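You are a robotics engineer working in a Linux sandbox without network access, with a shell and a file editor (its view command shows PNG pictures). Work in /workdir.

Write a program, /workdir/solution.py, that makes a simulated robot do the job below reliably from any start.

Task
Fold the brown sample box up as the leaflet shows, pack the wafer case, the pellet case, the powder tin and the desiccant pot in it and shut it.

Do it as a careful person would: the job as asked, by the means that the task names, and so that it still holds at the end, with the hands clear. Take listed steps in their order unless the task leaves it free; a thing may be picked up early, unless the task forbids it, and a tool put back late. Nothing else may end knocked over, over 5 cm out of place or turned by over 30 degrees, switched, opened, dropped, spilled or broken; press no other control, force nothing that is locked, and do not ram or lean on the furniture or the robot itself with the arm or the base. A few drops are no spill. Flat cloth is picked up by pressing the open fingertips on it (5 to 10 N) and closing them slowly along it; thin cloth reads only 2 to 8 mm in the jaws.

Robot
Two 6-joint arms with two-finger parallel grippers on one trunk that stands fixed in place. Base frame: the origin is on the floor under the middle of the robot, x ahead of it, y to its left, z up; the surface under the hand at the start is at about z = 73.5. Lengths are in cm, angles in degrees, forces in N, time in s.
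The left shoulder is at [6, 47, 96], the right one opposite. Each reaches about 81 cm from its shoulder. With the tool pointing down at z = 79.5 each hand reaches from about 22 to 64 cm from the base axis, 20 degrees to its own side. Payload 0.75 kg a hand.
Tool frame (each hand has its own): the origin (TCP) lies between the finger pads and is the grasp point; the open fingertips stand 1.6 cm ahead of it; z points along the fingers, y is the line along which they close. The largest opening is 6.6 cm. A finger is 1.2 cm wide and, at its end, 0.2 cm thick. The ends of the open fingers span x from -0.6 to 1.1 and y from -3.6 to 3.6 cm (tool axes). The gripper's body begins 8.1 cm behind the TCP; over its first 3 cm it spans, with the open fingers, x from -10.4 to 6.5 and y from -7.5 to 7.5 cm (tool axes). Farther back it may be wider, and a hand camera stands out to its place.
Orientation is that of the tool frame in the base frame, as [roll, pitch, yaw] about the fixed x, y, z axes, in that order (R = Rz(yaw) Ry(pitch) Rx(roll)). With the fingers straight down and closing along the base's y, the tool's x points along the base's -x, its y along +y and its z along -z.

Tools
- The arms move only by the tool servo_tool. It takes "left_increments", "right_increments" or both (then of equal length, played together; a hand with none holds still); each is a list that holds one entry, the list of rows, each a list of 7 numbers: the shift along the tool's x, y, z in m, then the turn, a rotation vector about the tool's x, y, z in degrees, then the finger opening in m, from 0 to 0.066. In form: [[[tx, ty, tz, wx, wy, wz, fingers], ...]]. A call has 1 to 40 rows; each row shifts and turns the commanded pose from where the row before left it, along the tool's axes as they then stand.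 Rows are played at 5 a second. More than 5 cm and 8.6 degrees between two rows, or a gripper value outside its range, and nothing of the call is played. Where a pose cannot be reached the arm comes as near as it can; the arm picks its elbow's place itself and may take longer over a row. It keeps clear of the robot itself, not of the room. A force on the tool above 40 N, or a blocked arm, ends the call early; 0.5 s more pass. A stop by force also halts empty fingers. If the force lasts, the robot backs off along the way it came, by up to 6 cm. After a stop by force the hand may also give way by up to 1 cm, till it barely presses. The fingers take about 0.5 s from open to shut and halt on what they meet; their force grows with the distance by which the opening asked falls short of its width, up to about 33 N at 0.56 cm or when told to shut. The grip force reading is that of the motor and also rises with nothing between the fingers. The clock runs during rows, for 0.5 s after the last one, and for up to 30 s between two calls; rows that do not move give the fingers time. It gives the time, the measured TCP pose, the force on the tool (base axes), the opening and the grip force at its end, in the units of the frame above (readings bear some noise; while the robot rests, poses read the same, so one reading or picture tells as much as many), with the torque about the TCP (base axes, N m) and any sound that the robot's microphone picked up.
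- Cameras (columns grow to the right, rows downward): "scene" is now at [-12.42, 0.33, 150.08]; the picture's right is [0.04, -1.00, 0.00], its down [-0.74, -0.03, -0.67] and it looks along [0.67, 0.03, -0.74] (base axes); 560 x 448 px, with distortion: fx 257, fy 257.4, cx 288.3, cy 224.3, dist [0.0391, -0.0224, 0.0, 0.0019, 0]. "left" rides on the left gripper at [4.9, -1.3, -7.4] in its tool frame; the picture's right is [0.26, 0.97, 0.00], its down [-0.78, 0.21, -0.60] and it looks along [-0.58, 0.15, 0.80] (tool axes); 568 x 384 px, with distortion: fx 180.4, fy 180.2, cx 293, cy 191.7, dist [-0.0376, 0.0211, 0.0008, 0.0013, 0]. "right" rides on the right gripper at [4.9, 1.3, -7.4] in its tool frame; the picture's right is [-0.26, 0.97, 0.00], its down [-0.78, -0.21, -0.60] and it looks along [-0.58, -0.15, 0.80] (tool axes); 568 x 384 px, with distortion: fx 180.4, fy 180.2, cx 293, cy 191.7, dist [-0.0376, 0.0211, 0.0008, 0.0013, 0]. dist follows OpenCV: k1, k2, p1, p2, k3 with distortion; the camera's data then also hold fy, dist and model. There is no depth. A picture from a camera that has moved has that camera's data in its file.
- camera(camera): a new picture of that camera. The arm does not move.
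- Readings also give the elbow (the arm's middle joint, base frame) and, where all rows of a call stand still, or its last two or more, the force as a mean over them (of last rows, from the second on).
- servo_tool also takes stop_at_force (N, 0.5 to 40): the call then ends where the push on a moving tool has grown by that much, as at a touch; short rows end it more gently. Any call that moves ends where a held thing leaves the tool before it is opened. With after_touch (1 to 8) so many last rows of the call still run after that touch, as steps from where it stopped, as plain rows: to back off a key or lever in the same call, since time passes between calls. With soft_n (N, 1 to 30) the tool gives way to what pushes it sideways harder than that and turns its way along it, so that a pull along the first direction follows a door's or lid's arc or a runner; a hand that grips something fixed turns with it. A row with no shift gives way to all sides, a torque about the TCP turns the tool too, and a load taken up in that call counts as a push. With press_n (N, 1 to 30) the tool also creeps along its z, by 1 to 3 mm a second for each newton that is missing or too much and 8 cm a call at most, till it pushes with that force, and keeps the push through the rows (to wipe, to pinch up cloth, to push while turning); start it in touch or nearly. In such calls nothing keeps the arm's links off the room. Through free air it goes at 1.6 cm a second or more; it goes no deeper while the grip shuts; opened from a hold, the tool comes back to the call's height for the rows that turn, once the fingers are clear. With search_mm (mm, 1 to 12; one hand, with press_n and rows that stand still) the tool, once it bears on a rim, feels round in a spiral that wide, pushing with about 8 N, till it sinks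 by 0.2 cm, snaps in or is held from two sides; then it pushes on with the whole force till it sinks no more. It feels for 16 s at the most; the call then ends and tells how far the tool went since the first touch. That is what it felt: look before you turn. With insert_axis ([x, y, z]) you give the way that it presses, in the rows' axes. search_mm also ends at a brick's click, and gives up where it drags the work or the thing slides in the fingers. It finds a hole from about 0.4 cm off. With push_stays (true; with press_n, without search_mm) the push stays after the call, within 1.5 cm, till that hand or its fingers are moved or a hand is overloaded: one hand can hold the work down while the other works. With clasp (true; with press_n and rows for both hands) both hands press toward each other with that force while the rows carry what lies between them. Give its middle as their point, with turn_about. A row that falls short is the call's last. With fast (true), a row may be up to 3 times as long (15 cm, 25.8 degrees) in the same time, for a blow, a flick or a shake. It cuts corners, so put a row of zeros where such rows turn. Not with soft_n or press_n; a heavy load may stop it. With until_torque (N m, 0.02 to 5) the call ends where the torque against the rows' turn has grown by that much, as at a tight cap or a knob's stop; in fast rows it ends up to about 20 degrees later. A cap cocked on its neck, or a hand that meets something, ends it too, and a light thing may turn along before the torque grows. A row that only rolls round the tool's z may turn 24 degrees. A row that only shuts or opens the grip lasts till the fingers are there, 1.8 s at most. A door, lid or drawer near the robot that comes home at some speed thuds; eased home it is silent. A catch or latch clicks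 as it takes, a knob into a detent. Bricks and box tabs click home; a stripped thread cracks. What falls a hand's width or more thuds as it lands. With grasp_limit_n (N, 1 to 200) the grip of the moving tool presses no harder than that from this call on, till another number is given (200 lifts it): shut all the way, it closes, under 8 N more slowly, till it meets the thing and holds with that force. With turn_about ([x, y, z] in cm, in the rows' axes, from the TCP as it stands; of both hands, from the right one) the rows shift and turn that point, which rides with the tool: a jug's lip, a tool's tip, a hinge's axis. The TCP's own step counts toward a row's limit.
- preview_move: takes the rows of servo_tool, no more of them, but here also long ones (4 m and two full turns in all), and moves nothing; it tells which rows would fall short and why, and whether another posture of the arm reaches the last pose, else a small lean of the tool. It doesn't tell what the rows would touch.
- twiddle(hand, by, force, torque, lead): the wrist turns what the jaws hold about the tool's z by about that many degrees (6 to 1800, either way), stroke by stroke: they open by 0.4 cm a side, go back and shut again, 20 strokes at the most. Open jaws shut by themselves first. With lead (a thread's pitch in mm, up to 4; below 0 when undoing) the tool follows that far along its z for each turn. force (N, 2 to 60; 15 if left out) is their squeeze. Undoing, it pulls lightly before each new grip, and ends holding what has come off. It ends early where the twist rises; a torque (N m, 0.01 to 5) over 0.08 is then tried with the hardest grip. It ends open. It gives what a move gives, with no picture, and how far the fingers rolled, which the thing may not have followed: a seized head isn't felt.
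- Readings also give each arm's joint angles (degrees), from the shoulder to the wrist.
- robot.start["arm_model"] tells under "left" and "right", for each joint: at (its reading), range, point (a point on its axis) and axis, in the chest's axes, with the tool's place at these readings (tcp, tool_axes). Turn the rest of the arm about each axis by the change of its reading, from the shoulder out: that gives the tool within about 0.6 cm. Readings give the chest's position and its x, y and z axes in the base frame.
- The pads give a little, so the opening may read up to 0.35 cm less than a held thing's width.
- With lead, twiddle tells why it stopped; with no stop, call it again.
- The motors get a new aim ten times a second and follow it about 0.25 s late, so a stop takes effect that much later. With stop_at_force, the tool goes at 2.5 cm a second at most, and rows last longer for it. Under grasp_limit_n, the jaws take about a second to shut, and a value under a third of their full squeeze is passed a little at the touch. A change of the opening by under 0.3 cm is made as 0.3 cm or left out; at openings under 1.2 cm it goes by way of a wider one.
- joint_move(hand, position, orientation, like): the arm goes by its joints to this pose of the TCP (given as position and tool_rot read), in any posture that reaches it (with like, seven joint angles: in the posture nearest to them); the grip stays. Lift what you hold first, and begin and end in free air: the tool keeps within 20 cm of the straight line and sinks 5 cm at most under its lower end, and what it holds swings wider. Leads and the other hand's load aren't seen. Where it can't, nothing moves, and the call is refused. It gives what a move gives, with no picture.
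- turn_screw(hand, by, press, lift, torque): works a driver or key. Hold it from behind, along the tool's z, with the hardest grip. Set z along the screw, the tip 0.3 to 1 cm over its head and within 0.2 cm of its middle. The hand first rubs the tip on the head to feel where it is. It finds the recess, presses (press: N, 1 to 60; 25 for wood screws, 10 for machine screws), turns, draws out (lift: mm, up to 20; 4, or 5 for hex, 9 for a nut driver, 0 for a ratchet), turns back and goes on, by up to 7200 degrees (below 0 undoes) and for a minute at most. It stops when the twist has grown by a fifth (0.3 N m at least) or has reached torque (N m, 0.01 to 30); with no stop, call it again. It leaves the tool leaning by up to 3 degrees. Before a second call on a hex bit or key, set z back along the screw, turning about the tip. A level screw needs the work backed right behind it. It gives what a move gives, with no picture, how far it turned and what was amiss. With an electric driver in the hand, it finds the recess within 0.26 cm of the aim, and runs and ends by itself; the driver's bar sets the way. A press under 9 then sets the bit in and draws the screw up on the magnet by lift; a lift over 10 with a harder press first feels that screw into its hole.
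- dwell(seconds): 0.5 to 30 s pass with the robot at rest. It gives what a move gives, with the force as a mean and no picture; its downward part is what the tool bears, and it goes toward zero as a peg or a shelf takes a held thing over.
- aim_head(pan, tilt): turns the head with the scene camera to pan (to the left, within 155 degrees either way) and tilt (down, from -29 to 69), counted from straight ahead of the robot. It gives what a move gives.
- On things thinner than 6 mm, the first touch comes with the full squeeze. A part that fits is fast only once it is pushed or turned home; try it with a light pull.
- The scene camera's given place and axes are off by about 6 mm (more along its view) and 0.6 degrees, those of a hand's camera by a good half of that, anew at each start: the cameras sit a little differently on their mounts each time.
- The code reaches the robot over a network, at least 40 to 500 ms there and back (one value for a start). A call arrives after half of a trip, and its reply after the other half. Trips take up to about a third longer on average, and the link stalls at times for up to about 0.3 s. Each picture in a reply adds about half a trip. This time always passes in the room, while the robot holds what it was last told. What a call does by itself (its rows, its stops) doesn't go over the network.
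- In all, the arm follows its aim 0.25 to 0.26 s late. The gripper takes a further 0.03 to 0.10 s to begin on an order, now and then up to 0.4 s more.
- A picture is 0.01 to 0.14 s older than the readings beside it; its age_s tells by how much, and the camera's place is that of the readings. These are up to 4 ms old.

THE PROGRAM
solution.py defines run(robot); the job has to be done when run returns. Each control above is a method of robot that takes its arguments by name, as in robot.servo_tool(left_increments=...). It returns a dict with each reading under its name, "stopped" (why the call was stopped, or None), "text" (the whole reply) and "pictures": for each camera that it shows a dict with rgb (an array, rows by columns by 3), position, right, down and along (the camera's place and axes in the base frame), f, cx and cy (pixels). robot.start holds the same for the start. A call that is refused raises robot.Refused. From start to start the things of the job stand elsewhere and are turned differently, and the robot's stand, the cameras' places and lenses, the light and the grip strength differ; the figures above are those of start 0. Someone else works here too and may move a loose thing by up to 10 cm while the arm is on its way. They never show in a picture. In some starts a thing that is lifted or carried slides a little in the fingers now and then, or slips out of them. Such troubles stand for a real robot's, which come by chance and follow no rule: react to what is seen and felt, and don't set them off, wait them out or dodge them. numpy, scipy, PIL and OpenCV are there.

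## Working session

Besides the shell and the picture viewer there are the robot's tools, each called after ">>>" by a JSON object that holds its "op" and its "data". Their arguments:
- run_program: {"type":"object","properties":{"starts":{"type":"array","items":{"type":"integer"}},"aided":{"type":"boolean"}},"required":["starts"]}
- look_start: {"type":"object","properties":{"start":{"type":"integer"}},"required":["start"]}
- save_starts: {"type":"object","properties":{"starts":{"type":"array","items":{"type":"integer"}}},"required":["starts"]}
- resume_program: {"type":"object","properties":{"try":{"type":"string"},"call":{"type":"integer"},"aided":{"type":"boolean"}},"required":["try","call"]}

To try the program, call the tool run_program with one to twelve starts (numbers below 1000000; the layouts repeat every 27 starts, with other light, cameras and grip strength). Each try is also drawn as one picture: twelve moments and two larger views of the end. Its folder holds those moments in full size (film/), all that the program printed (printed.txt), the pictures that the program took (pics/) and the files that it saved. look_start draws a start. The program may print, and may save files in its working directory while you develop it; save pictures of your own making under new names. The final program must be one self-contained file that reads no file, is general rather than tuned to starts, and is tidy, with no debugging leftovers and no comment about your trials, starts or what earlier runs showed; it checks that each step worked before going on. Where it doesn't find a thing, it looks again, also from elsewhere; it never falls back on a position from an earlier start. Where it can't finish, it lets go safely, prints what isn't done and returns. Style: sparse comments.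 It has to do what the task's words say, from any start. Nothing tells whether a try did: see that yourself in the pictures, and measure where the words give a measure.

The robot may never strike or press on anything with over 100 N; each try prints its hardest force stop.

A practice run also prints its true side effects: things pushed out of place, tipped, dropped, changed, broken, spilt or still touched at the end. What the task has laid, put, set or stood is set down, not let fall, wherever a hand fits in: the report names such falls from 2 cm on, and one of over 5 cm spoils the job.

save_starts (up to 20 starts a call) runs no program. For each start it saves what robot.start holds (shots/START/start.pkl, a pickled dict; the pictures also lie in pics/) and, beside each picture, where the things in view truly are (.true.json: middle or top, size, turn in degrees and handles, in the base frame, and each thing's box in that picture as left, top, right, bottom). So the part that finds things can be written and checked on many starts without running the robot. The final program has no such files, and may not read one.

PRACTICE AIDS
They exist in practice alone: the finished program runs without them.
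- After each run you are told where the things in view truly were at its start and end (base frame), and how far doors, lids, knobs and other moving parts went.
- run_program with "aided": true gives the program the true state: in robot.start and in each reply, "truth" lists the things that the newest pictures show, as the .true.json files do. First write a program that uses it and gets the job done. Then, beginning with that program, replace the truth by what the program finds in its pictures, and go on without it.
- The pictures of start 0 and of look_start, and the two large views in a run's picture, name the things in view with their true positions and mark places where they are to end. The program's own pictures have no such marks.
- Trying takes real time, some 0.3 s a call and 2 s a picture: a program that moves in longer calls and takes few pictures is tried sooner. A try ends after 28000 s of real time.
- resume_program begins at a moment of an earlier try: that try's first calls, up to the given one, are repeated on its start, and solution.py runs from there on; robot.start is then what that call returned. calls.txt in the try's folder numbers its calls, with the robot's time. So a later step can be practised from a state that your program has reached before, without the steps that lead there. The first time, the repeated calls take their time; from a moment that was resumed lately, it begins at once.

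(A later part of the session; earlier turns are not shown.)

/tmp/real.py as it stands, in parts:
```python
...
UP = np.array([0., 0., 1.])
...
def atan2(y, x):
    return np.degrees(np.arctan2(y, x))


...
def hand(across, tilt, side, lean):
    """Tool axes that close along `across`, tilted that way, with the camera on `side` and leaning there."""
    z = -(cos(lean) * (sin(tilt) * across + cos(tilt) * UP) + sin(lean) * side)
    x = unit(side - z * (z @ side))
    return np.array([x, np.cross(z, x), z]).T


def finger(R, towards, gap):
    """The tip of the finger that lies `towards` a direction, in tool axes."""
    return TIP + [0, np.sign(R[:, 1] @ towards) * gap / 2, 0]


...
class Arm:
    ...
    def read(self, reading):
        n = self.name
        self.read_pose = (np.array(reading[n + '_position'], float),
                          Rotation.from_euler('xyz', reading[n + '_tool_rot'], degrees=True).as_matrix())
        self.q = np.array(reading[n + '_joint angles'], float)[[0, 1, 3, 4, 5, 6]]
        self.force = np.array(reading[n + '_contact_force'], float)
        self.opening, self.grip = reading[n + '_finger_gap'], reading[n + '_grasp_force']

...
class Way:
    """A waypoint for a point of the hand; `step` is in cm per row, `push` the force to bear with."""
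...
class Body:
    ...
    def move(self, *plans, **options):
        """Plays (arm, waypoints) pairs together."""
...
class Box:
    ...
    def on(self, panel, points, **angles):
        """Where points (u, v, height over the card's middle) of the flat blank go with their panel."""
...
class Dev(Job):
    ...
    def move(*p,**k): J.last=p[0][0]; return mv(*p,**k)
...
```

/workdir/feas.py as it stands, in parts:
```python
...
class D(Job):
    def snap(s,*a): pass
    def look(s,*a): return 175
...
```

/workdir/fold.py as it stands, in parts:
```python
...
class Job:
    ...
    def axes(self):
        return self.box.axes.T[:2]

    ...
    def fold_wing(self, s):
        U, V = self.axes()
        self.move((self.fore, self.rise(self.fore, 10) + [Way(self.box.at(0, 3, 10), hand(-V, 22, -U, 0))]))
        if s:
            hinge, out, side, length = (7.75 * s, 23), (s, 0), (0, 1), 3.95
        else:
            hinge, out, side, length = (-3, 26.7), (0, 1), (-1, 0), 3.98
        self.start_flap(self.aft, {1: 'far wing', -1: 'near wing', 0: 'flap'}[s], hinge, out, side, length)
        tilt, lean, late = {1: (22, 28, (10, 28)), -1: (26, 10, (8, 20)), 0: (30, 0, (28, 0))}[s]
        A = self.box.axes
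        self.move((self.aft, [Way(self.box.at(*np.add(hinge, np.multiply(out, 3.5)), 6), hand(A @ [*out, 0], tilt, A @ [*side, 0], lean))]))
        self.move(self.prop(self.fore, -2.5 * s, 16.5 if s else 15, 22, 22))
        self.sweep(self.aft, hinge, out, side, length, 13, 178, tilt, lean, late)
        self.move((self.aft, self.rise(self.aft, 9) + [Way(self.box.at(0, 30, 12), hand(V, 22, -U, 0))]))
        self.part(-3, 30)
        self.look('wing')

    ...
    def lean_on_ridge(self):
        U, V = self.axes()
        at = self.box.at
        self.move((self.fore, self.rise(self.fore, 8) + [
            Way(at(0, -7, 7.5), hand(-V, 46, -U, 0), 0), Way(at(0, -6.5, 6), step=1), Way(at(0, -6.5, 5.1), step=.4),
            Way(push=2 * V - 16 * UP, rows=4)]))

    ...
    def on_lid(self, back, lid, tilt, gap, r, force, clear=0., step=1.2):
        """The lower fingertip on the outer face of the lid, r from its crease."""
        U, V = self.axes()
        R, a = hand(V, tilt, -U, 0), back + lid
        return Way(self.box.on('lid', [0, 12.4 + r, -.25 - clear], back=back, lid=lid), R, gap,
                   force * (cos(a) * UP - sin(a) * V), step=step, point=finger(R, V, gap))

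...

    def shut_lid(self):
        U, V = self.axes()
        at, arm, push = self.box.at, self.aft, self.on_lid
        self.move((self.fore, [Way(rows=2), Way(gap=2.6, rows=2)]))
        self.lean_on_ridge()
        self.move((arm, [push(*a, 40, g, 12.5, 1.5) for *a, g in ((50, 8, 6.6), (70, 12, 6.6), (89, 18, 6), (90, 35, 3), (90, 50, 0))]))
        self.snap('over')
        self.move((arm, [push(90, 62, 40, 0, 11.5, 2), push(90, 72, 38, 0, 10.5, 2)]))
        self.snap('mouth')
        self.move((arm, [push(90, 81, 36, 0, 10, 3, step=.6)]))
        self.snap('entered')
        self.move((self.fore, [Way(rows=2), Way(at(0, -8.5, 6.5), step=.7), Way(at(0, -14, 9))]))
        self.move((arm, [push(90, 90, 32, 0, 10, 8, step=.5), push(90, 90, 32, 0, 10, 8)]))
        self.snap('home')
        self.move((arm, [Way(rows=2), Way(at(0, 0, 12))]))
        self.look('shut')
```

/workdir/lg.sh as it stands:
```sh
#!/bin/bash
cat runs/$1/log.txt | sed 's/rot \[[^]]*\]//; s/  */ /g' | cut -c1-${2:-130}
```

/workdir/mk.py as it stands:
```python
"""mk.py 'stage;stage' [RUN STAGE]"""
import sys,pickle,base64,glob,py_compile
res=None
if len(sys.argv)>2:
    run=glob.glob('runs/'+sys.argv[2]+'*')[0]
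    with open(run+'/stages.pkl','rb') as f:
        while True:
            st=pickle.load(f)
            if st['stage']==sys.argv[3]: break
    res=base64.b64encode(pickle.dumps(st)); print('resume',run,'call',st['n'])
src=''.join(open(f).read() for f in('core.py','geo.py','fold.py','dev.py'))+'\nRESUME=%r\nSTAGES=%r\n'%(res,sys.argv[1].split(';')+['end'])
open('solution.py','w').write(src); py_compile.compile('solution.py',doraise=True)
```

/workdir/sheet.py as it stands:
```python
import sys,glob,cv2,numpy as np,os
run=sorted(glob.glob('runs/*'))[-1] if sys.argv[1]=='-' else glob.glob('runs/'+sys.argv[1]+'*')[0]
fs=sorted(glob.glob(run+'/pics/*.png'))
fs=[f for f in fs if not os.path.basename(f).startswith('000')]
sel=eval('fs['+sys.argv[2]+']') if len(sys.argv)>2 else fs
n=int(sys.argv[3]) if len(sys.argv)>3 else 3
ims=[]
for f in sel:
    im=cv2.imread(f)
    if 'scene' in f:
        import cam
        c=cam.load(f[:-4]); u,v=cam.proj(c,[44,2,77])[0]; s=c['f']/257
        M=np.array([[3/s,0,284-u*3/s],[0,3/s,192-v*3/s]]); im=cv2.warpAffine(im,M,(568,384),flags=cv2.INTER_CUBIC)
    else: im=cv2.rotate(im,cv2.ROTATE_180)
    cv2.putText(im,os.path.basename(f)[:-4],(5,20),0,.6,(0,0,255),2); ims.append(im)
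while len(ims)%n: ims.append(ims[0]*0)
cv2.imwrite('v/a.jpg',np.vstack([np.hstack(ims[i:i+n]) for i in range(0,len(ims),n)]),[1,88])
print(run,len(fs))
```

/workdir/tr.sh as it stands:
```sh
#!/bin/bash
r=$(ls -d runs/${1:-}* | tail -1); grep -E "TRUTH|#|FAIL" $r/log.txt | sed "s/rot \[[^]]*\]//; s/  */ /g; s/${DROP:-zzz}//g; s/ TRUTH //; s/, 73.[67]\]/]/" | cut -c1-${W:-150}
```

View /workdir/v/a.jpg

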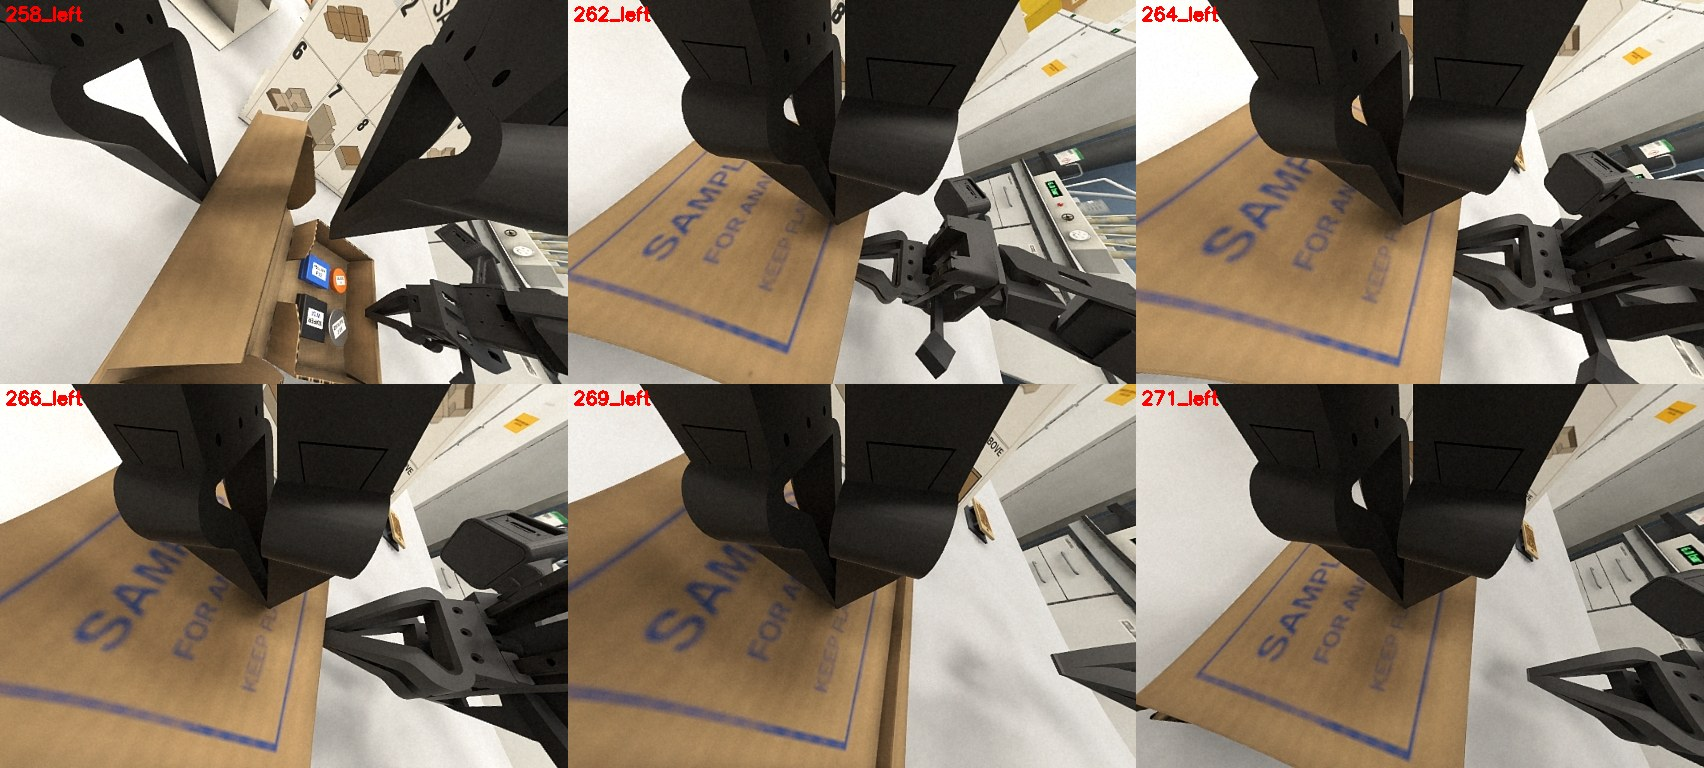

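```bash
cd /workdir
python3 - <<'E'
s=open('fold.py').read()
s=s.replace("length, 13, 178, tilt, lean, late)","length, 13, 178 if s else 143, tilt, lean, late)")
s=s[:s.index("    def shut_lid(self):")]+'''    def astride(self, lid, flap, r, force, gap=None, tilt=None, clear=0., step=1.):
        """One fingertip on the lid, r from its crease, the other on the flap."""
        U, V = self.axes()
        top = self.box.on('lid', [0, 12.4 + r, -.15 - clear], back=89, lid=lid)
        span = top - self.box.on('flap', [0, 29.1, -.15], back=89, lid=lid, flap=flap)
        gap = np.linalg.norm(span) if gap is None else gap
        R = hand(-V, atan2(span[2], span @ V) if tilt is None else tilt, -U, 0)
        return Way(top, R, gap, force[0] * V - force[1] * UP, step=step, point=finger(R, V, gap))

    def shut_lid(self):
        U, V = self.axes()
        at, aft, fore, push, pinch = self.box.at, self.aft, self.fore, self.on_lid, self.astride
        self.move((aft, [push(*a, t, g, r, f) for *a, t, g, r, f in (
            (50, 8, 40, 6.6, 11.5, 1.5), (70, 12, 40, 6.6, 10, 1.5), (89, 18, 42, 5, 8.5, 2), (90, 35, 45, 2, 7.5, 2.5),
            (90, 47, 45, 0, 7.5, 2.5))]))
        self.snap('over')
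        self.move((fore, [Way(rows=2), Way(gap=2.6, rows=2), Way(at(0, -9, 8), hand(-V, 20, -U, 0)),
                          Way(at(0, -12, 16)), pinch(56, 73, 12.3, (0, 0), 6.6, 12, 3, 2.5)]))
        self.move((aft, [push(90, 56, 45, 0, 7.5, 2.5)]))
        self.move((fore, [pinch(56, 73, 12.3, (0, 1), 6.6, 12), pinch(64, 73, 12.3, (0, 1.5), 6.6, 12)]))
        self.snap('handed')
        self.move((aft, [push(90, 56, 45, 0, 7.5, 0, 1.5), Way(at(0, 11, 9), step=2), Way(at(0, 10, 3.6), step=2),
                         Way(at(0, 8.1, 3.6), push=-V, step=.5)]))
        self.snap('backed')
        back = Way(at(0, 7.95, 3.6), push=-7 * V, rows=5)
        self.move((fore, [pinch(64, 73, 12.2, (0, 1.5)), pinch(65, 85, 12, (5, 2), step=.3), pinch(67, 112, 11.7, (7, 3), step=.25)]),
                  (aft, [Way(push=-V, rows=3), back]), grasp_limit_n=200)
        self.snap('bent')
        self.move((fore, [pinch(79, 114, 11.5, (7, 3), step=.5)]))
        self.snap('entered')
        self.move((fore, [pinch(81, 90, 11.5, (2, 3), 4, 18), pinch(83, 90, 11.5, (0, 4), 5.6, 3),
                          pinch(91, 90, 11.5, (0, 8), 5.6, 3, step=.4), pinch(91, 90, 11.5, (0, 8), 5.6, 3)]),
                  (aft, [Way(push=-3 * V, rows=4)]))
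        self.snap('home')
        self.move((fore, [Way(rows=2), Way(at(0, -10, 13))]), (aft, [Way(rows=2), Way(at(0, 14, 10))]))
        self.look('shut')
'''
open('fold.py','w').write(s)
E
python3 mk.py 'raise_back();shut_lid()'
MF=.8 LOOK=0,0,4 EYES='[-45,0,6],[-28,-22,30]' python3 sim.py 10 42,-4,0 'st(90,90,front=90,top=90,inner=90,near_back_ear=88,far_back_ear=88,far_wing=97,near_wing=97,flap=73)' | sed 's/[LR]fear=[0-9]* //g; s/[LR]side=[0-9]* //g; s/fW=[0-9]* //; s/innerW=[0-9]*//; s/Wtop=[0-9]* //' | cut -c1-140
```

```text
   TRUTH  [42.0, -4.0, 73.6] 0.0 0 Lbear=88 Lwing=97 Rbear=88 Rwing=97 flap=73 
# STAGE raise_back() call 0
2.1 r #  HITS {'CLICK': 0} aim [ 42. -16.  12.] err [-0. -0. -0.] rot [-0.  0. -0.] push [0. 0. 0.] F [ 2.  1. 10.] gap 6.6 -0.0
2.1 l #  HITS {'CLICK': 0} aim [42. 18. 12.] err [-0.  0.  0.] rot [0. 0. 0.] push [0. 0. 0.] F [ 2. -1. 10.] gap 6.6 -0.0
   TRUTH lifted [42.0, -4.1, 73.8] -0.7 1 Lbear=85 Lwing=90 Rbear=85 Rwing=92 bW=35 flap=68  lid=16
   TRUTH _ajar [41.7, -4.0, 73.6] -0.2 0 Lbear=85 Lwing=91 Rbear=85 Rwing=92 bW=10 flap=68  lid=2
   TRUTH back up [41.4, -3.8, 73.8] -0.0 1 Lbear=88 Lwing=91 Rbear=88 Rwing=92 bW=80 flap=68  lid=27
   TRUTH _back [41.3, -3.8, 73.6] 0.0 0 Lbear=87 Lwing=91 Rbear=87 Rwing=92 bW=37 flap=68  lid=9
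# STAGE shut_lid() call 11
   TRUTH over [43.1, -6.0, 73.6] -0.8 0 Lbear=98 Lwing=92 Rbear=98 Rwing=92 bW=56 flap=-25  lid=64
40.3 r #  HITS {'~finger1-rails': 1.0, '~finger-1-rails': 0.9, '~finger1-finger1': 0.8, '~finger-1-finger1': 0.5, '~rails-rails': 1.2} aim [
41.2 l #  HITS {'~rails-rails': 0.0, '~finger1-finger1': 0.9, '~finger-1-finger1': 0.6} aim [41.3  -2.25  9.3 ] err [ 0.27 -1.29  2.35] rot 
43.1 r #  HITS {'~rails-rails': 0.9, '~finger-1-finger1': 1.4} aim [ 41.3  -10.21   9.93] err [-0.03 -0.06 -0.05] rot [-0.1  0.   0. ] push 
   TRUTH handed [41.3, -4.5, 73.6] 0.2 0 Lbear=128 Lwing=142 Rbear=126 Rwing=144 bW=25 flap=-95  lid=116
   TRUTH backed [41.2, 7.0, 73.6] -0.0 0 Lbear=179 Lwing=108 Rbear=179 Rwing=108 bW=53 flap=-131  lid=126
   TRUTH bent [40.6, 6.5, 73.6] -1.2 0 Lbear=178 Lwing=104 Rbear=178 Rwing=104 bW=56 flap=-132  lid=123
   TRUTH entered [40.4, 6.2, 73.6] -1.4 0 Lbear=178 Lwing=100 Rbear=178 Rwing=100 bW=58 flap=-132  lid=122
   TRUTH home [40.5, 6.3, 73.6] -1.3 0 Lbear=178 Lwing=99 Rbear=178 Rwing=99 bW=57 flap=-132  lid=122
   TRUTH _shut [41.4, 11.3, 75.0] -0.0 10 Lbear=175 Lwing=96 Rbear=175 Rwing=96 bW=49 flap=-103  lid=113
   TRUTH
# STAGE end call 27
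END 55.39999999996159
```

View /workdir/v/a.jpg

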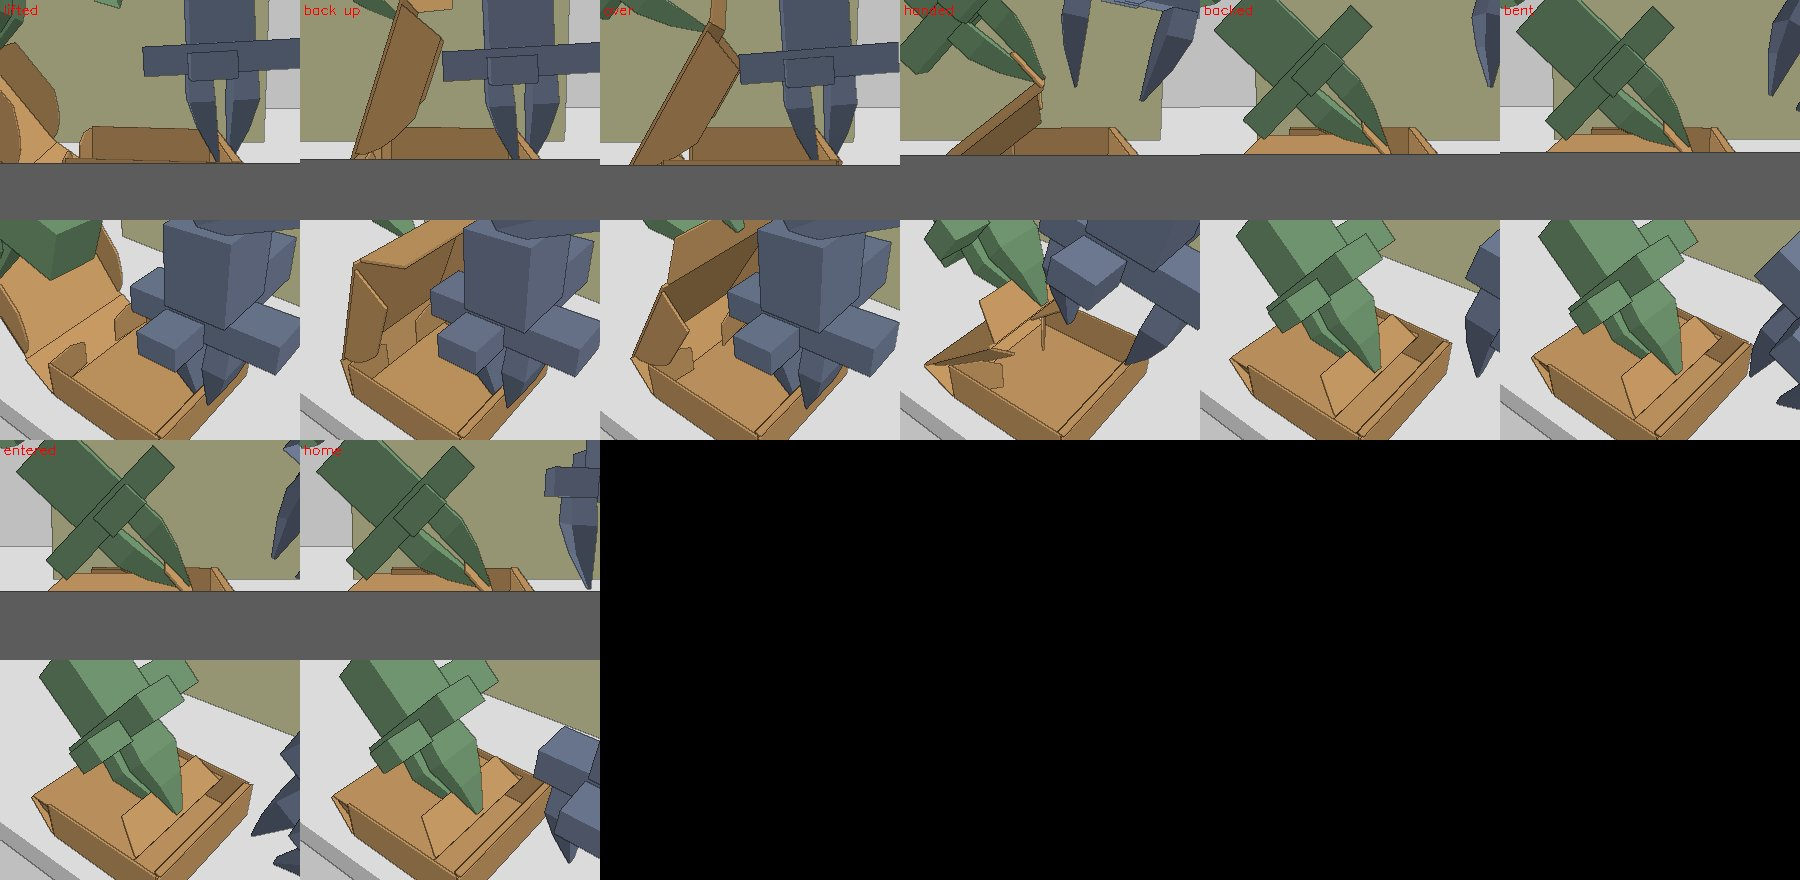

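```bash
cd /workdir && python3 - <<'E'
s=open('fold.py').read()
old=s[s.index("        self.move((aft, [push(*a, t, g, r, f) for"):s.index("        self.snap('backed')")]
new='''        self.move((fore, [Way(rows=2), Way(gap=2.6, rows=2)]))
        self.lean_on_ridge()
        self.move((aft, [push(*a, t, g, r, 1.5) for *a, t, g, r in (
            (50, 8, 42, 6.6, 12.5), (70, 12, 46, 6.6, 12.5), (89, 18, 54, 6.6, 12.2), (90, 38, 57, 6.6, 11.5),
            (90, 46, 57, 0, 10.5))]))
        self.snap('over')
        self.move((fore, [Way(rows=2), Way(at(0, -11, 8)), Way(at(1.5, -12, 16), hand(-V, 20, -U, 0)),
                          pinch(55, 73, 12.3, (0, 0), 6.6, 12, 3, 2.5)]))
        self.move((aft, [push(90, 55, 55, 0, 10.3, 1.8)]))
        self.move((fore, [pinch(55, 73, 12.3, (0, 1), 6.6, 12), pinch(64, 73, 12.3, (0, 1.5), 6.6, 12)]))
        self.snap('handed')
        self.move((aft, [push(90, 55, 55, 0, 9, 0, 1.5), Way(at(1.5, 11, 9), hand(V, 40, -U, 0), step=2),
                         Way(at(1.5, 10, 3.6), step=2), Way(at(1.5, 8.1, 3.6), push=-V, step=.5)]))
'''
s=s.replace(old,new)
s=s.replace("back = Way(at(0, 7.95, 3.6)","back = Way(at(1.5, 7.95, 3.6)")
s=s.replace("[0, 12.4 + r, -.15 - clear], back=89","[1.5, 12.4 + r, -.15 - clear], back=89").replace("[0, 29.1, -.15]","[1.5, 29.1, -.15]")
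s=s.replace("self.box.on('lid', [0, 12.4 + r, -.25 - clear]","self.box.on('lid', [-2, 12.4 + r, -.25 - clear]")
open('fold.py','w').write(s)
E
cat > f.sh <<'E'
sed 's/[LR]fear=[0-9]* //g; s/[LR]side=[0-9]* //g; s/fW=[0-9]* //; s/innerW=[0-9]*//; s/Wtop=[0-9]* //; s/TRUTH//; s/rot \[[^]]*\]//; s/  */ /g' | cut -c1-${1:-140}
E
python3 feas.py 'shut_lid()' '(0,)' 'np.arange(40,45.1,2)' 'np.arange(-8,3,2)' 1
python3 mk.py 'raise_back();shut_lid()'
MF=.8 LOOK=0,0,4 EYES='[-24,0,4],[-28,-22,30]' python3 sim.py 10 42,-4,0 'st(90,90,front=90,top=90,inner=90,near_back_ear=88,far_back_ear=88,far_wing=97,near_wing=97,flap=73)' | sh f.sh | tail -16
```

```text
shut_lid() 0 
           -8        -6        -4        -2         0         2
 40  8.0  lq4  8.3  lq4  8.7  lq4  8.8  lq4  9.0       8.4  rq1
 42  8.8  lq4  9.0       9.0       9.0       8.5  rq1  7.2  rq1
 44  8.0  lq1  8.8  lq1  9.0       8.5  rq1  7.2  rq1  5.7  rq1
shut_lid() 9.0@(44,-4,0) 9.0@(42,-2,0) 9.0@(42,-4,0) 9.0@(42,-6,0) 9.0@(40,0,0)
2.1 l # HITS {'CLICK': 0} aim [42. 18. 12.] err [-0. 0. 0.] push [0. 0. 0.] F [ 2. -1. 10.] gap 6.6 -0.0
 lifted [42.0, -4.1, 73.8] -0.7 1 Lbear=85 Lwing=90 Rbear=85 Rwing=92 bW=35 flap=68 lid=16
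 _ajar [41.7, -4.0, 73.6] -0.2 0 Lbear=85 Lwing=91 Rbear=85 Rwing=92 bW=10 flap=68 lid=2
 back up [41.4, -3.9, 73.8] 0.1 1 Lbear=88 Lwing=91 Rbear=88 Rwing=92 bW=79 flap=68 lid=28
 _back [41.4, -3.9, 73.6] 0.0 0 Lbear=87 Lwing=91 Rbear=87 Rwing=92 bW=37 flap=68 lid=9
# STAGE shut_lid() call 11
 over [42.0, -4.2, 73.6] 0.1 0 Lbear=89 Lwing=91 Rbear=89 Rwing=92 bW=86 flap=68 lid=50
 handed [42.0, -4.2, 73.6] 0.2 0 Lbear=89 Lwing=91 Rbear=89 Rwing=92 bW=88 flap=68 lid=65
 backed [42.0, -4.2, 73.6] 0.2 0 Lbear=89 Lwing=91 Rbear=89 Rwing=91 bW=88 flap=68 lid=65
 bent [42.1, -4.1, 73.6] -0.1 0 Lbear=89 Lwing=91 Rbear=89 Rwing=91 bW=85 flap=110 lid=70
 entered [42.1, -4.1, 73.6] 0.0 0 Lbear=89 Lwing=91 Rbear=89 Rwing=91 bW=87 flap=113 lid=81
 home [41.8, -4.6, 73.6] 0.1 0 Lbear=89 Lwing=91 Rbear=89 Rwing=91 bW=88 flap=84 lid=93
 _shut [41.8, -4.6, 73.6] 0.1 0 Lbear=89 Lwing=91 Rbear=89 Rwing=91 bW=88 flap=84 lid=93
 
# STAGE end call 29
END 61.59999999994714
```

View /workdir/v/a.jpg

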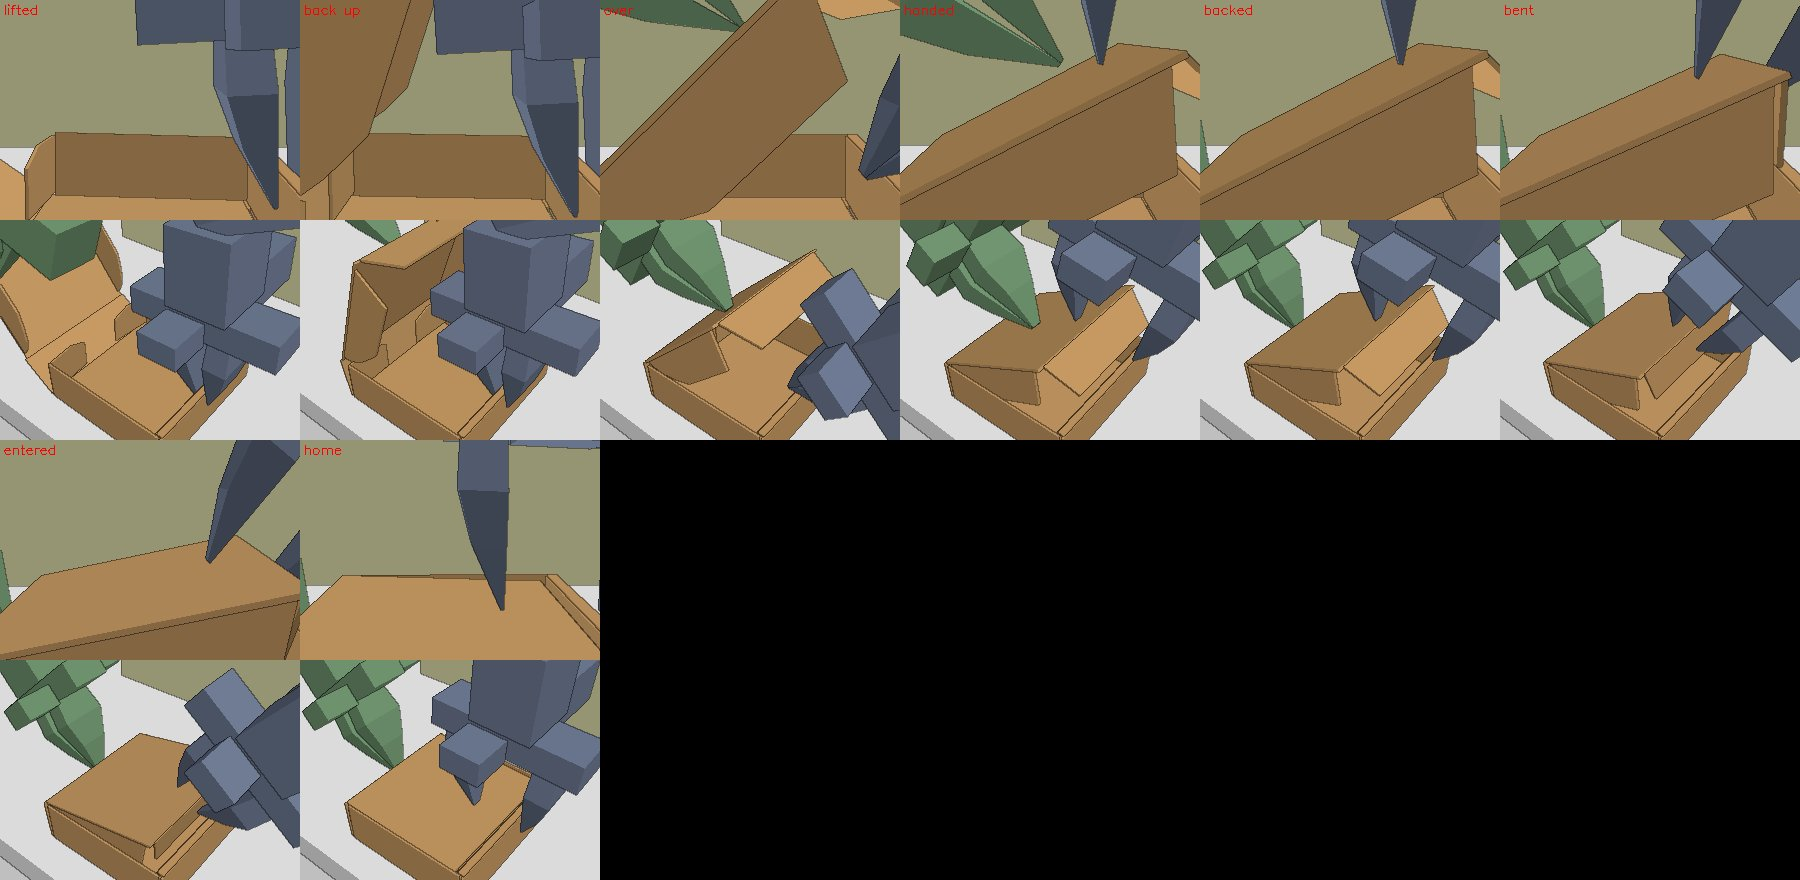

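```bash
cd /workdir && python3 mk.py 'fold_wing(0);shift(42,-4,0);part();again();pack("wafer case");pack("pellet case");pack("powder tin");pack("desiccant pot");raise_back();shut_lid()' 030 'fold_wing(0)'
```

```text
resume runs/030_start10 call 148
```

>>> {"op": "resume_program", "data": {"try": "030_start10", "call": 148, "aided": true}}

```text
start 10: the program ran to its end; ended at 587 s after 83 calls; force stops 0; side effects: none; picture: runs/032_start10/film.png
truly, at the start (base frame, cm): brown sample box middle [48.3, -6.6, 73.6], turned 1.0 degrees; wafer case middle [42.9, 32.0, 74.4], turned -160.0 degrees; brown sample box inside top [48.3, -6.5, 73.8], turned 1.0 degrees; pellet case middle [57.0, 41.1, 74.4], turned -23.0 degrees; powder tin middle [52.6, -29.8, 74.5], turned -125.0 degrees; desiccant pot middle [44.6, -43.2, 74.5], turned -157.0 degrees; brown sample box left side middle [37.7, -6.9, 73.6], turned to -0.0 degrees (shut 90.0, open 0.0); brown sample box left front ear middle [38.0, -17.1, 73.6], turned to -0.0 degrees (shut 90.0, open 0.0); brown sample box left lid wing middle [38.3, 13.1, 73.6], turned to 0.0 degrees (shut 90.0, open 0.0); brown sample box left back ear middle [37.5, 3.1, 73.6], turned to 0.0 degrees (shut 90.0, open 0.0); brown sample box front wall middle [48.5, -16.7, 73.6], turned to -0.0 degrees (shut 90.0, open 0.0); brown sample box lid middle [47.8, 13.0, 73.6], turned to 0.0 degrees (shut 90.0, open 0.0); brown sample box wall top middle [48.6, -19.5, 73.6], turned to -0.0 degrees (shut 90.0, open 0.0); brown sample box back wall middle [48.1, 3.4, 73.6], turned to -0.0 degrees (shut 90.0, open 0.0); brown sample box inner wall middle [48.7, -22.2, 73.6], turned to 0.0 degrees (shut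 90.0, open 0.0); brown sample box lid flap middle [47.6, 22.1, 73.6], turned to 0.0 degrees (shut 90.0, open 0.0)
truly, at the end (base frame, cm): brown sample box middle [41.7, -6.2, 73.6], turned -1.0 degrees; wafer case middle [38.8, -3.7, 74.7], turned 90.0 degrees; brown sample box inside top [41.7, -6.0, 73.8], turned -1.0 degrees; pellet case middle [44.5, -3.6, 74.7], turned -90.0 degrees; powder tin middle [38.7, -8.6, 74.8], turned -57.0 degrees; desiccant pot middle [44.8, -8.5, 74.8], turned -73.0 degrees; brown sample box lid middle [41.9, 3.9, 84.4], turned to 47.2 degrees (shut 90.0, open 0.0); brown sample box wall top middle [41.6, -13.5, 78.5], turned to 86.9 degrees (shut 90.0, open 0.0); brown sample box left lid wing middle [34.3, 2.2, 84.5], turned to 93.3 degrees (shut 90.0, open 0.0); brown sample box right lid wing middle [49.4, 1.9, 84.5], turned to 94.9 degrees (shut 90.0, open 0.0); brown sample box back wall middle [41.9, 3.1, 75.5], turned to 48.7 degrees (shut 90.0, open 0.0); brown sample box lid flap middle [41.9, 1.2, 91.4], turned to 86.4 degrees (shut 90.0, open 0.0); brown sample box inner wall middle [41.6, -13.1, 76.1], turned to 92.3 degrees (shut 90.0, open 0.0); brown sample box front wall middle [41.6, -13.9, 76.1], turned to 89.4 degrees (shut 90.0, open 0.0); brown sample box left back ear middle [36.4, 1.4, 76.0], turned to 87.4 degrees (shut 90.0, open 0.0); brown sample box right back ear middle [47.3, 1.1, 76.1], turned to 88.4 degrees (shut 90.0, open 0.0)
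truly, parts that move: brown sample box left side turns from 90 (shut) to 0 (open) degrees: -0 at the start, -0 to 90.7 on the way, 90.4 at the end; brown sample box left front ear turns from 90 (shut) to 0 (open) degrees: -0 at the start, -0 to 90 on the way, 89.6 at the end; brown sample box left lid wing turns from 90 (shut) to 0 (open) degrees: 0 at the start, 0 to 172 on the way, 93.3 at the end; brown sample box left back ear turns from 90 (shut) to 0 (open) degrees: 0 at the start, 0 to 87.4 on the way, 87.4 at the end; brown sample box front wall turns from 90 (shut) to 0 (open) degrees: -0 at the start, -0 to 90.5 on the way, 89.4 at the end; brown sample box lid turns from 90 (shut) to 0 (open) degrees: 0 at the start, -1.1 to 88.5 on the way, 47.2 at the end; brown sample box wall top turns from 90 (shut) to 0 (open) degrees: -0 at the start, -0 to 87.1 on the way, 86.9 at the end; brown sample box back wall turns from 90 (shut) to 0 (open) degrees: -0 at the start, -0.2 to 90.5 on the way, 48.7 at the end
```

```bash
cd /workdir && ./tr.sh 032 | head -5 | sh f.sh; ./lg.sh 032_start10 190 | sed -n '/STAGE shut_lid/,$p' | sh f.sh; python3 sheet.py 032 -6: 3
```

```text
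# STAGE fold_wing(0) call 148
pinched [45.7, -18.1] 1.0 0 Lbear=87 Lwing=94 Rbear=80 Rwing=95 flap=36
_started [45.7, -18.2] 1.0 0 Lbear=87 Lwing=94 Rbear=80 flap=14 
swept [45.7, -18.2] 2.0 0 Lbear=87 Lwing=94 Rbear=80 Rwing=95 flap=160 
_wing [45.7, -18.2] 2.0 0 Lbear=87 Rbear=80 Rwing=95 flap=85 
# STAGE shut_lid() call 213
552.6 r aim [ 41.9 -11.23 3.6 ] err [-0.06 -0.05 0.16] push [0. 0. 0.] F [ 1. 1. -2.] gap 2.6 0.1
557.1 r aim [ 41.7 -10.1 5.1] err [-0.2 -0.19 -0.28] push [ 0. 2. -16.] F [ 5. 2. 11.] gap 0.0 17.2
563.1 l aim [39.7 -3.35 12.37] err [-0.09 -0.49 0.02] push [ 0. -1. -1.] F [1. 1. 4.] gap 0.0 16.4
 over [41.7, -3.7, 73.6] 0.0 0 Lwing=93 Rwing=95 bW=90 flap=85 lid=47
567.1 r aim [43.2 -7.21 13.99] err [-0.15 -0.08 0.07] push [0. 0. 0.] F [-8. -8. -1.] gap 6.6 0.1
568.4 l aim [39.7 -4.26 11.01] err [-0.2 -0.32 -0.19] push [ 0. -1. -1.] F [-5. 5. 4.] gap 0.0 15.5
570.2 r aim [ 43.2 -10.01 9.93] err [-0.28 0.05 -0.36] push [ 0. 0. -2.] F [ 9. 8. -1.] gap 6.6 0.7
 handed [41.7, -3.7, 73.6] 0.0 0 Lwing=93 Rwing=95 bW=90 flap=85 lid=63
574.5 l aim [43.2 4.5 3.6] err [-0.1 -0.34 -0.08] push [ 0. -1. 0.] F [-6. 5. 2.] gap 0.0 16.2
 backed [41.7, -3.8, 73.6] 0.0 0 Lwing=93 Rbear=90 Rwing=95 bW=90 flap=85 lid=62
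577.5 r aim [43.2 -7.85 9.05] err [-1.05 0.94 -0.09] push [ 0. 7. -3.] F [8. 3. 1.] gap 3.08 1.7
577.5 l aim [43.2 4.35 3.6 ] err [-0.51 -0.91 0. ] push [ 0. -7. 0.] F [-3. 6. 2.] gap 0.0 16.1
 bent [41.2, -4.7, 73.6] 0.0 0 Lwing=93 Rbear=90 Rwing=95 bW=89 flap=141 lid=62
580.5 r aim [43.2 -8.31 6.46] err [-1.06 1.08 0.1 ] push [ 0. 7. -3.] F [ 1. -1. 4.] gap 2.97 1.9
 entered [41.2, -4.9, 73.6] 0.0 0 Lwing=93 Rbear=90 Rwing=95 bW=90 flap=150 lid=73
584.0 r aim [ 43.2 -10.18 4.9 ] err [-0.41 0. 0.09] push [ 0. 0. -8.] F [ 1. 2. 15.] gap 5.57 0.3
584.0 l aim [43.2 4.35 3.6 ] err [-0.53 -0.91 -0.09] push [ 0. -3. 0.] F [-1. 0. 1.] gap 0.0 16.4
 home [41.7, -5.9, 73.6] -1.0 0 Lwing=93 Rbear=90 Rwing=95 bW=90 flap=92 lid=88
586.3 r aim [ 41.7 -13.6 13. ] err [-0.18 0.18 -0.07] push [0. 0. 0.] F [ 8. 7. -2.] gap 5.57 0.0
586.3 l aim [41.7 10.4 10. ] err [-0.14 -0.3 -0.34] push [0. 0. 0.] F [ 7. -4. -4.] gap 0.0 15.5
 _shut [41.7, -6.2, 73.6] -1.0 0 Lbear=87 Lwing=93 Rbear=88 Rwing=95 bW=49 flap=86 lid=47
 waf [38.8 -3.7 74.7] pel [44.5 -3.6 74.7] pow [38.7 -8.6 74.8] des [44.8 -8.5 74.8]
# STAGE end call 231
runs/032_start10 32
```

View /workdir/v/a.jpg

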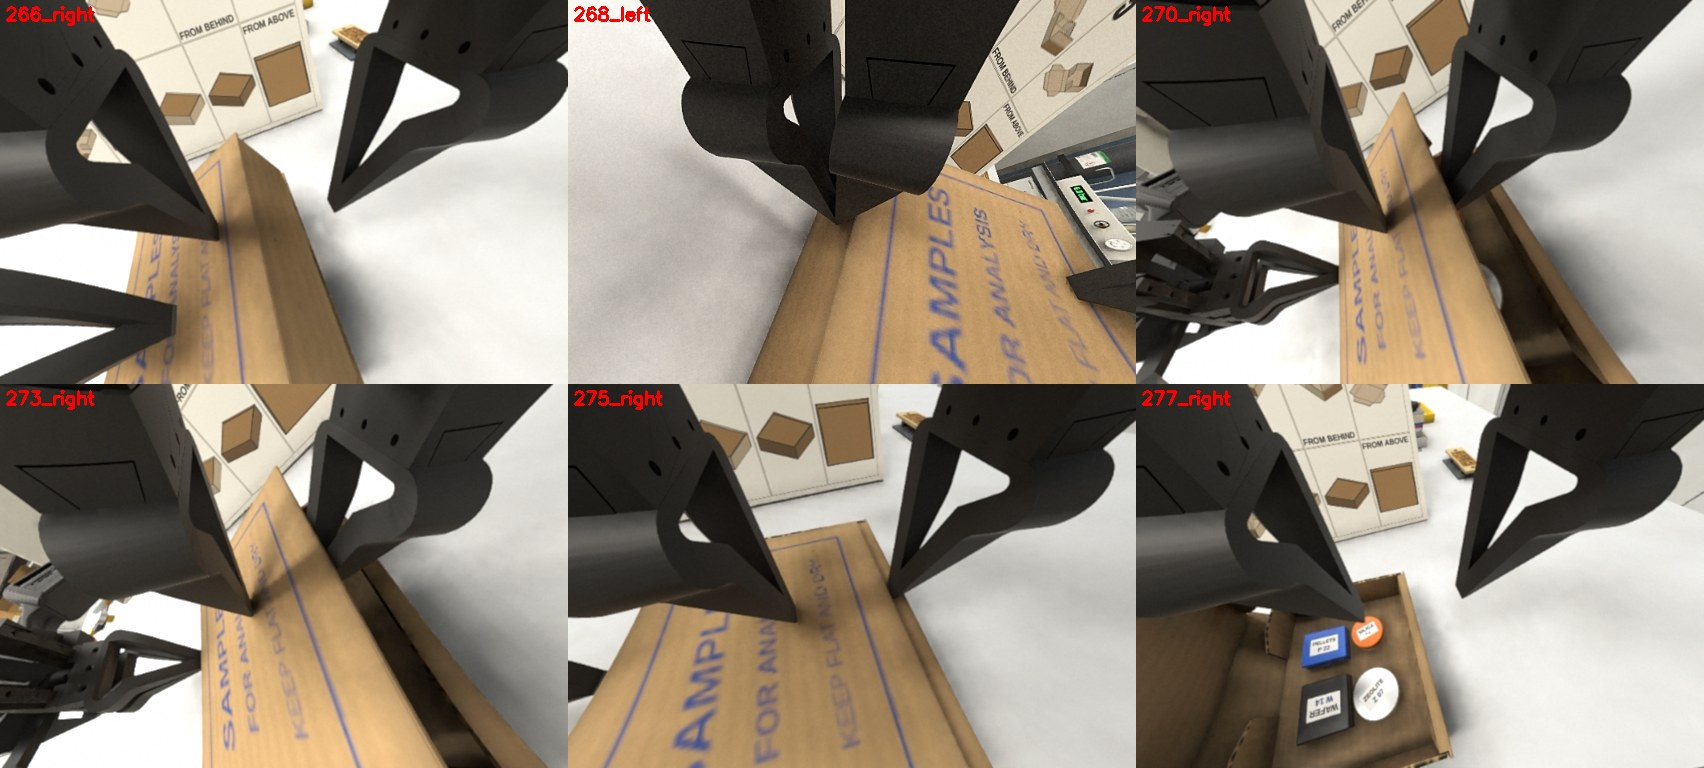

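```bash
cd /workdir && python3 - <<'E'
s=open('fold.py').read()
s=s.replace("length, 13, 178 if s else 143, tilt, lean, late)","length, 13 if s else 6, 178 if s else 110, tilt, lean, late)")
s=s.replace("[1.5, 29.1, -.15]","[1.5, 29.5, -.15]")
s=s.replace("""        return Way(top, R, gap, force[0]""","""        return Way(top + clear * (UP - V / 7), R, gap, force[0]""").replace("[1.5, 12.4 + r, -.15 - clear], back=89","[1.5, 12.4 + r, -.15], back=89")
s=s.replace("pinch(55, 73, 12.3, (0, 0), 6.6, 12, 3, 2.5)","pinch(55, 73, 12.3, (0, 0), 6.6, 12, 4, 2.5)")
old=s[s.index("        back = Way(at(1.5, 7.95"):s.index("        self.snap('home')")]
new='''        back = Way(at(1.5, 8.1, 3.6), push=-2 * V, rows=5)
        self.move((fore, [pinch(64, 60, 12.2, (0, 1.5)), pinch(65, 85, 12, (1.5, 2), step=.3), pinch(67, 110, 11.8, (2, 3), step=.25)]),
                  (aft, [Way(push=-V, rows=3), back]), grasp_limit_n=200)
        self.snap('bent')
        self.move((fore, [pinch(80, 110, 11.6, (2, 3), step=.5)]))
        self.snap('entered')
        self.move((fore, [pinch(82, 90, 11.6, (1, 3), 4.2, 18), pinch(84, 90, 11.6, (0, 4), 6.6, 0),
                          pinch(91, 90, 11.6, (0, 8), 6.6, 0, step=.4), pinch(91, 90, 11.6, (0, 8), 6.6, 0)]))
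'''
s=s.replace(old,new)
open('fold.py','w').write(s)
E
python3 mk.py 'raise_back();shut_lid()'
for F in 55 68; do J=1 MF=1 python3 sim.py 10 42,-4,0 "st(90,90,front=90,top=90,inner=90,near_back_ear=88,far_back_ear=88,far_wing=97,near_wing=97,flap=$F)" | sh f.sh | tail -11; done
python3 mk.py 'fold_wing(0);shift(42,-4,0);part();again();pack("wafer case");pack("pellet case");pack("powder tin");pack("desiccant pot");raise_back();shut_lid()' 030 'fold_wing(0)'
```

```text
# STAGE shut_lid() call 11
 over [42.0, -4.2, 73.6] 0.2 0 Lbear=89 Lwing=91 Rbear=89 Rwing=92 bW=82 flap=50 lid=55
 handed [42.0, -4.2, 73.6] 0.3 0 Lbear=89 Lwing=91 Rbear=89 Rwing=91 bW=85 flap=50 lid=68
 backed [42.0, -4.2, 73.6] 0.2 0 Lbear=89 Lwing=91 Rbear=89 Rwing=91 bW=85 flap=50 lid=68
 bent [42.6, -3.8, 73.6] 0.8 0 Lbear=89 Lwing=91 Rbear=89 Rwing=91 bW=85 flap=89 lid=67
 entered [42.4, -3.7, 73.6] -0.1 0 Lbear=89 Lwing=91 Rbear=89 Rwing=91 bW=87 flap=94 lid=81
 home [41.9, -4.1, 73.6] -0.2 0 Lbear=89 Lwing=91 Rbear=89 Rwing=91 bW=88 flap=84 lid=94
 _shut [41.9, -4.1, 73.6] -0.2 0 Lbear=89 Lwing=91 Rbear=89 Rwing=91 bW=88 flap=84 lid=93
 
# STAGE end call 29
END 61.999999999946205
# STAGE shut_lid() call 11
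 over [42.0, -4.2, 73.6] 0.2 0 Lbear=88 Lwing=91 Rbear=88 Rwing=92 bW=82 flap=63 lid=55
 handed [42.0, -4.2, 73.6] 0.2 0 Lbear=89 Lwing=91 Rbear=89 Rwing=91 bW=85 flap=63 lid=68
 backed [42.0, -4.2, 73.6] 0.2 0 Lbear=89 Lwing=91 Rbear=89 Rwing=91 bW=85 flap=63 lid=68
 bent [42.2, -3.9, 73.6] -0.2 0 Lbear=89 Lwing=91 Rbear=89 Rwing=91 bW=86 flap=97 lid=73
 entered [42.3, -3.7, 73.6] -0.1 0 Lbear=89 Lwing=91 Rbear=89 Rwing=91 bW=87 flap=96 lid=82
 home [41.8, -4.2, 73.6] -0.2 0 Lbear=89 Lwing=91 Rbear=89 Rwing=91 bW=88 flap=84 lid=94
 _shut [41.8, -4.1, 73.6] -0.2 0 Lbear=89 Lwing=91 Rbear=89 Rwing=91 bW=88 flap=84 lid=93
 
# STAGE end call 29
END 61.999999999946205
resume runs/030_start10 call 148
```

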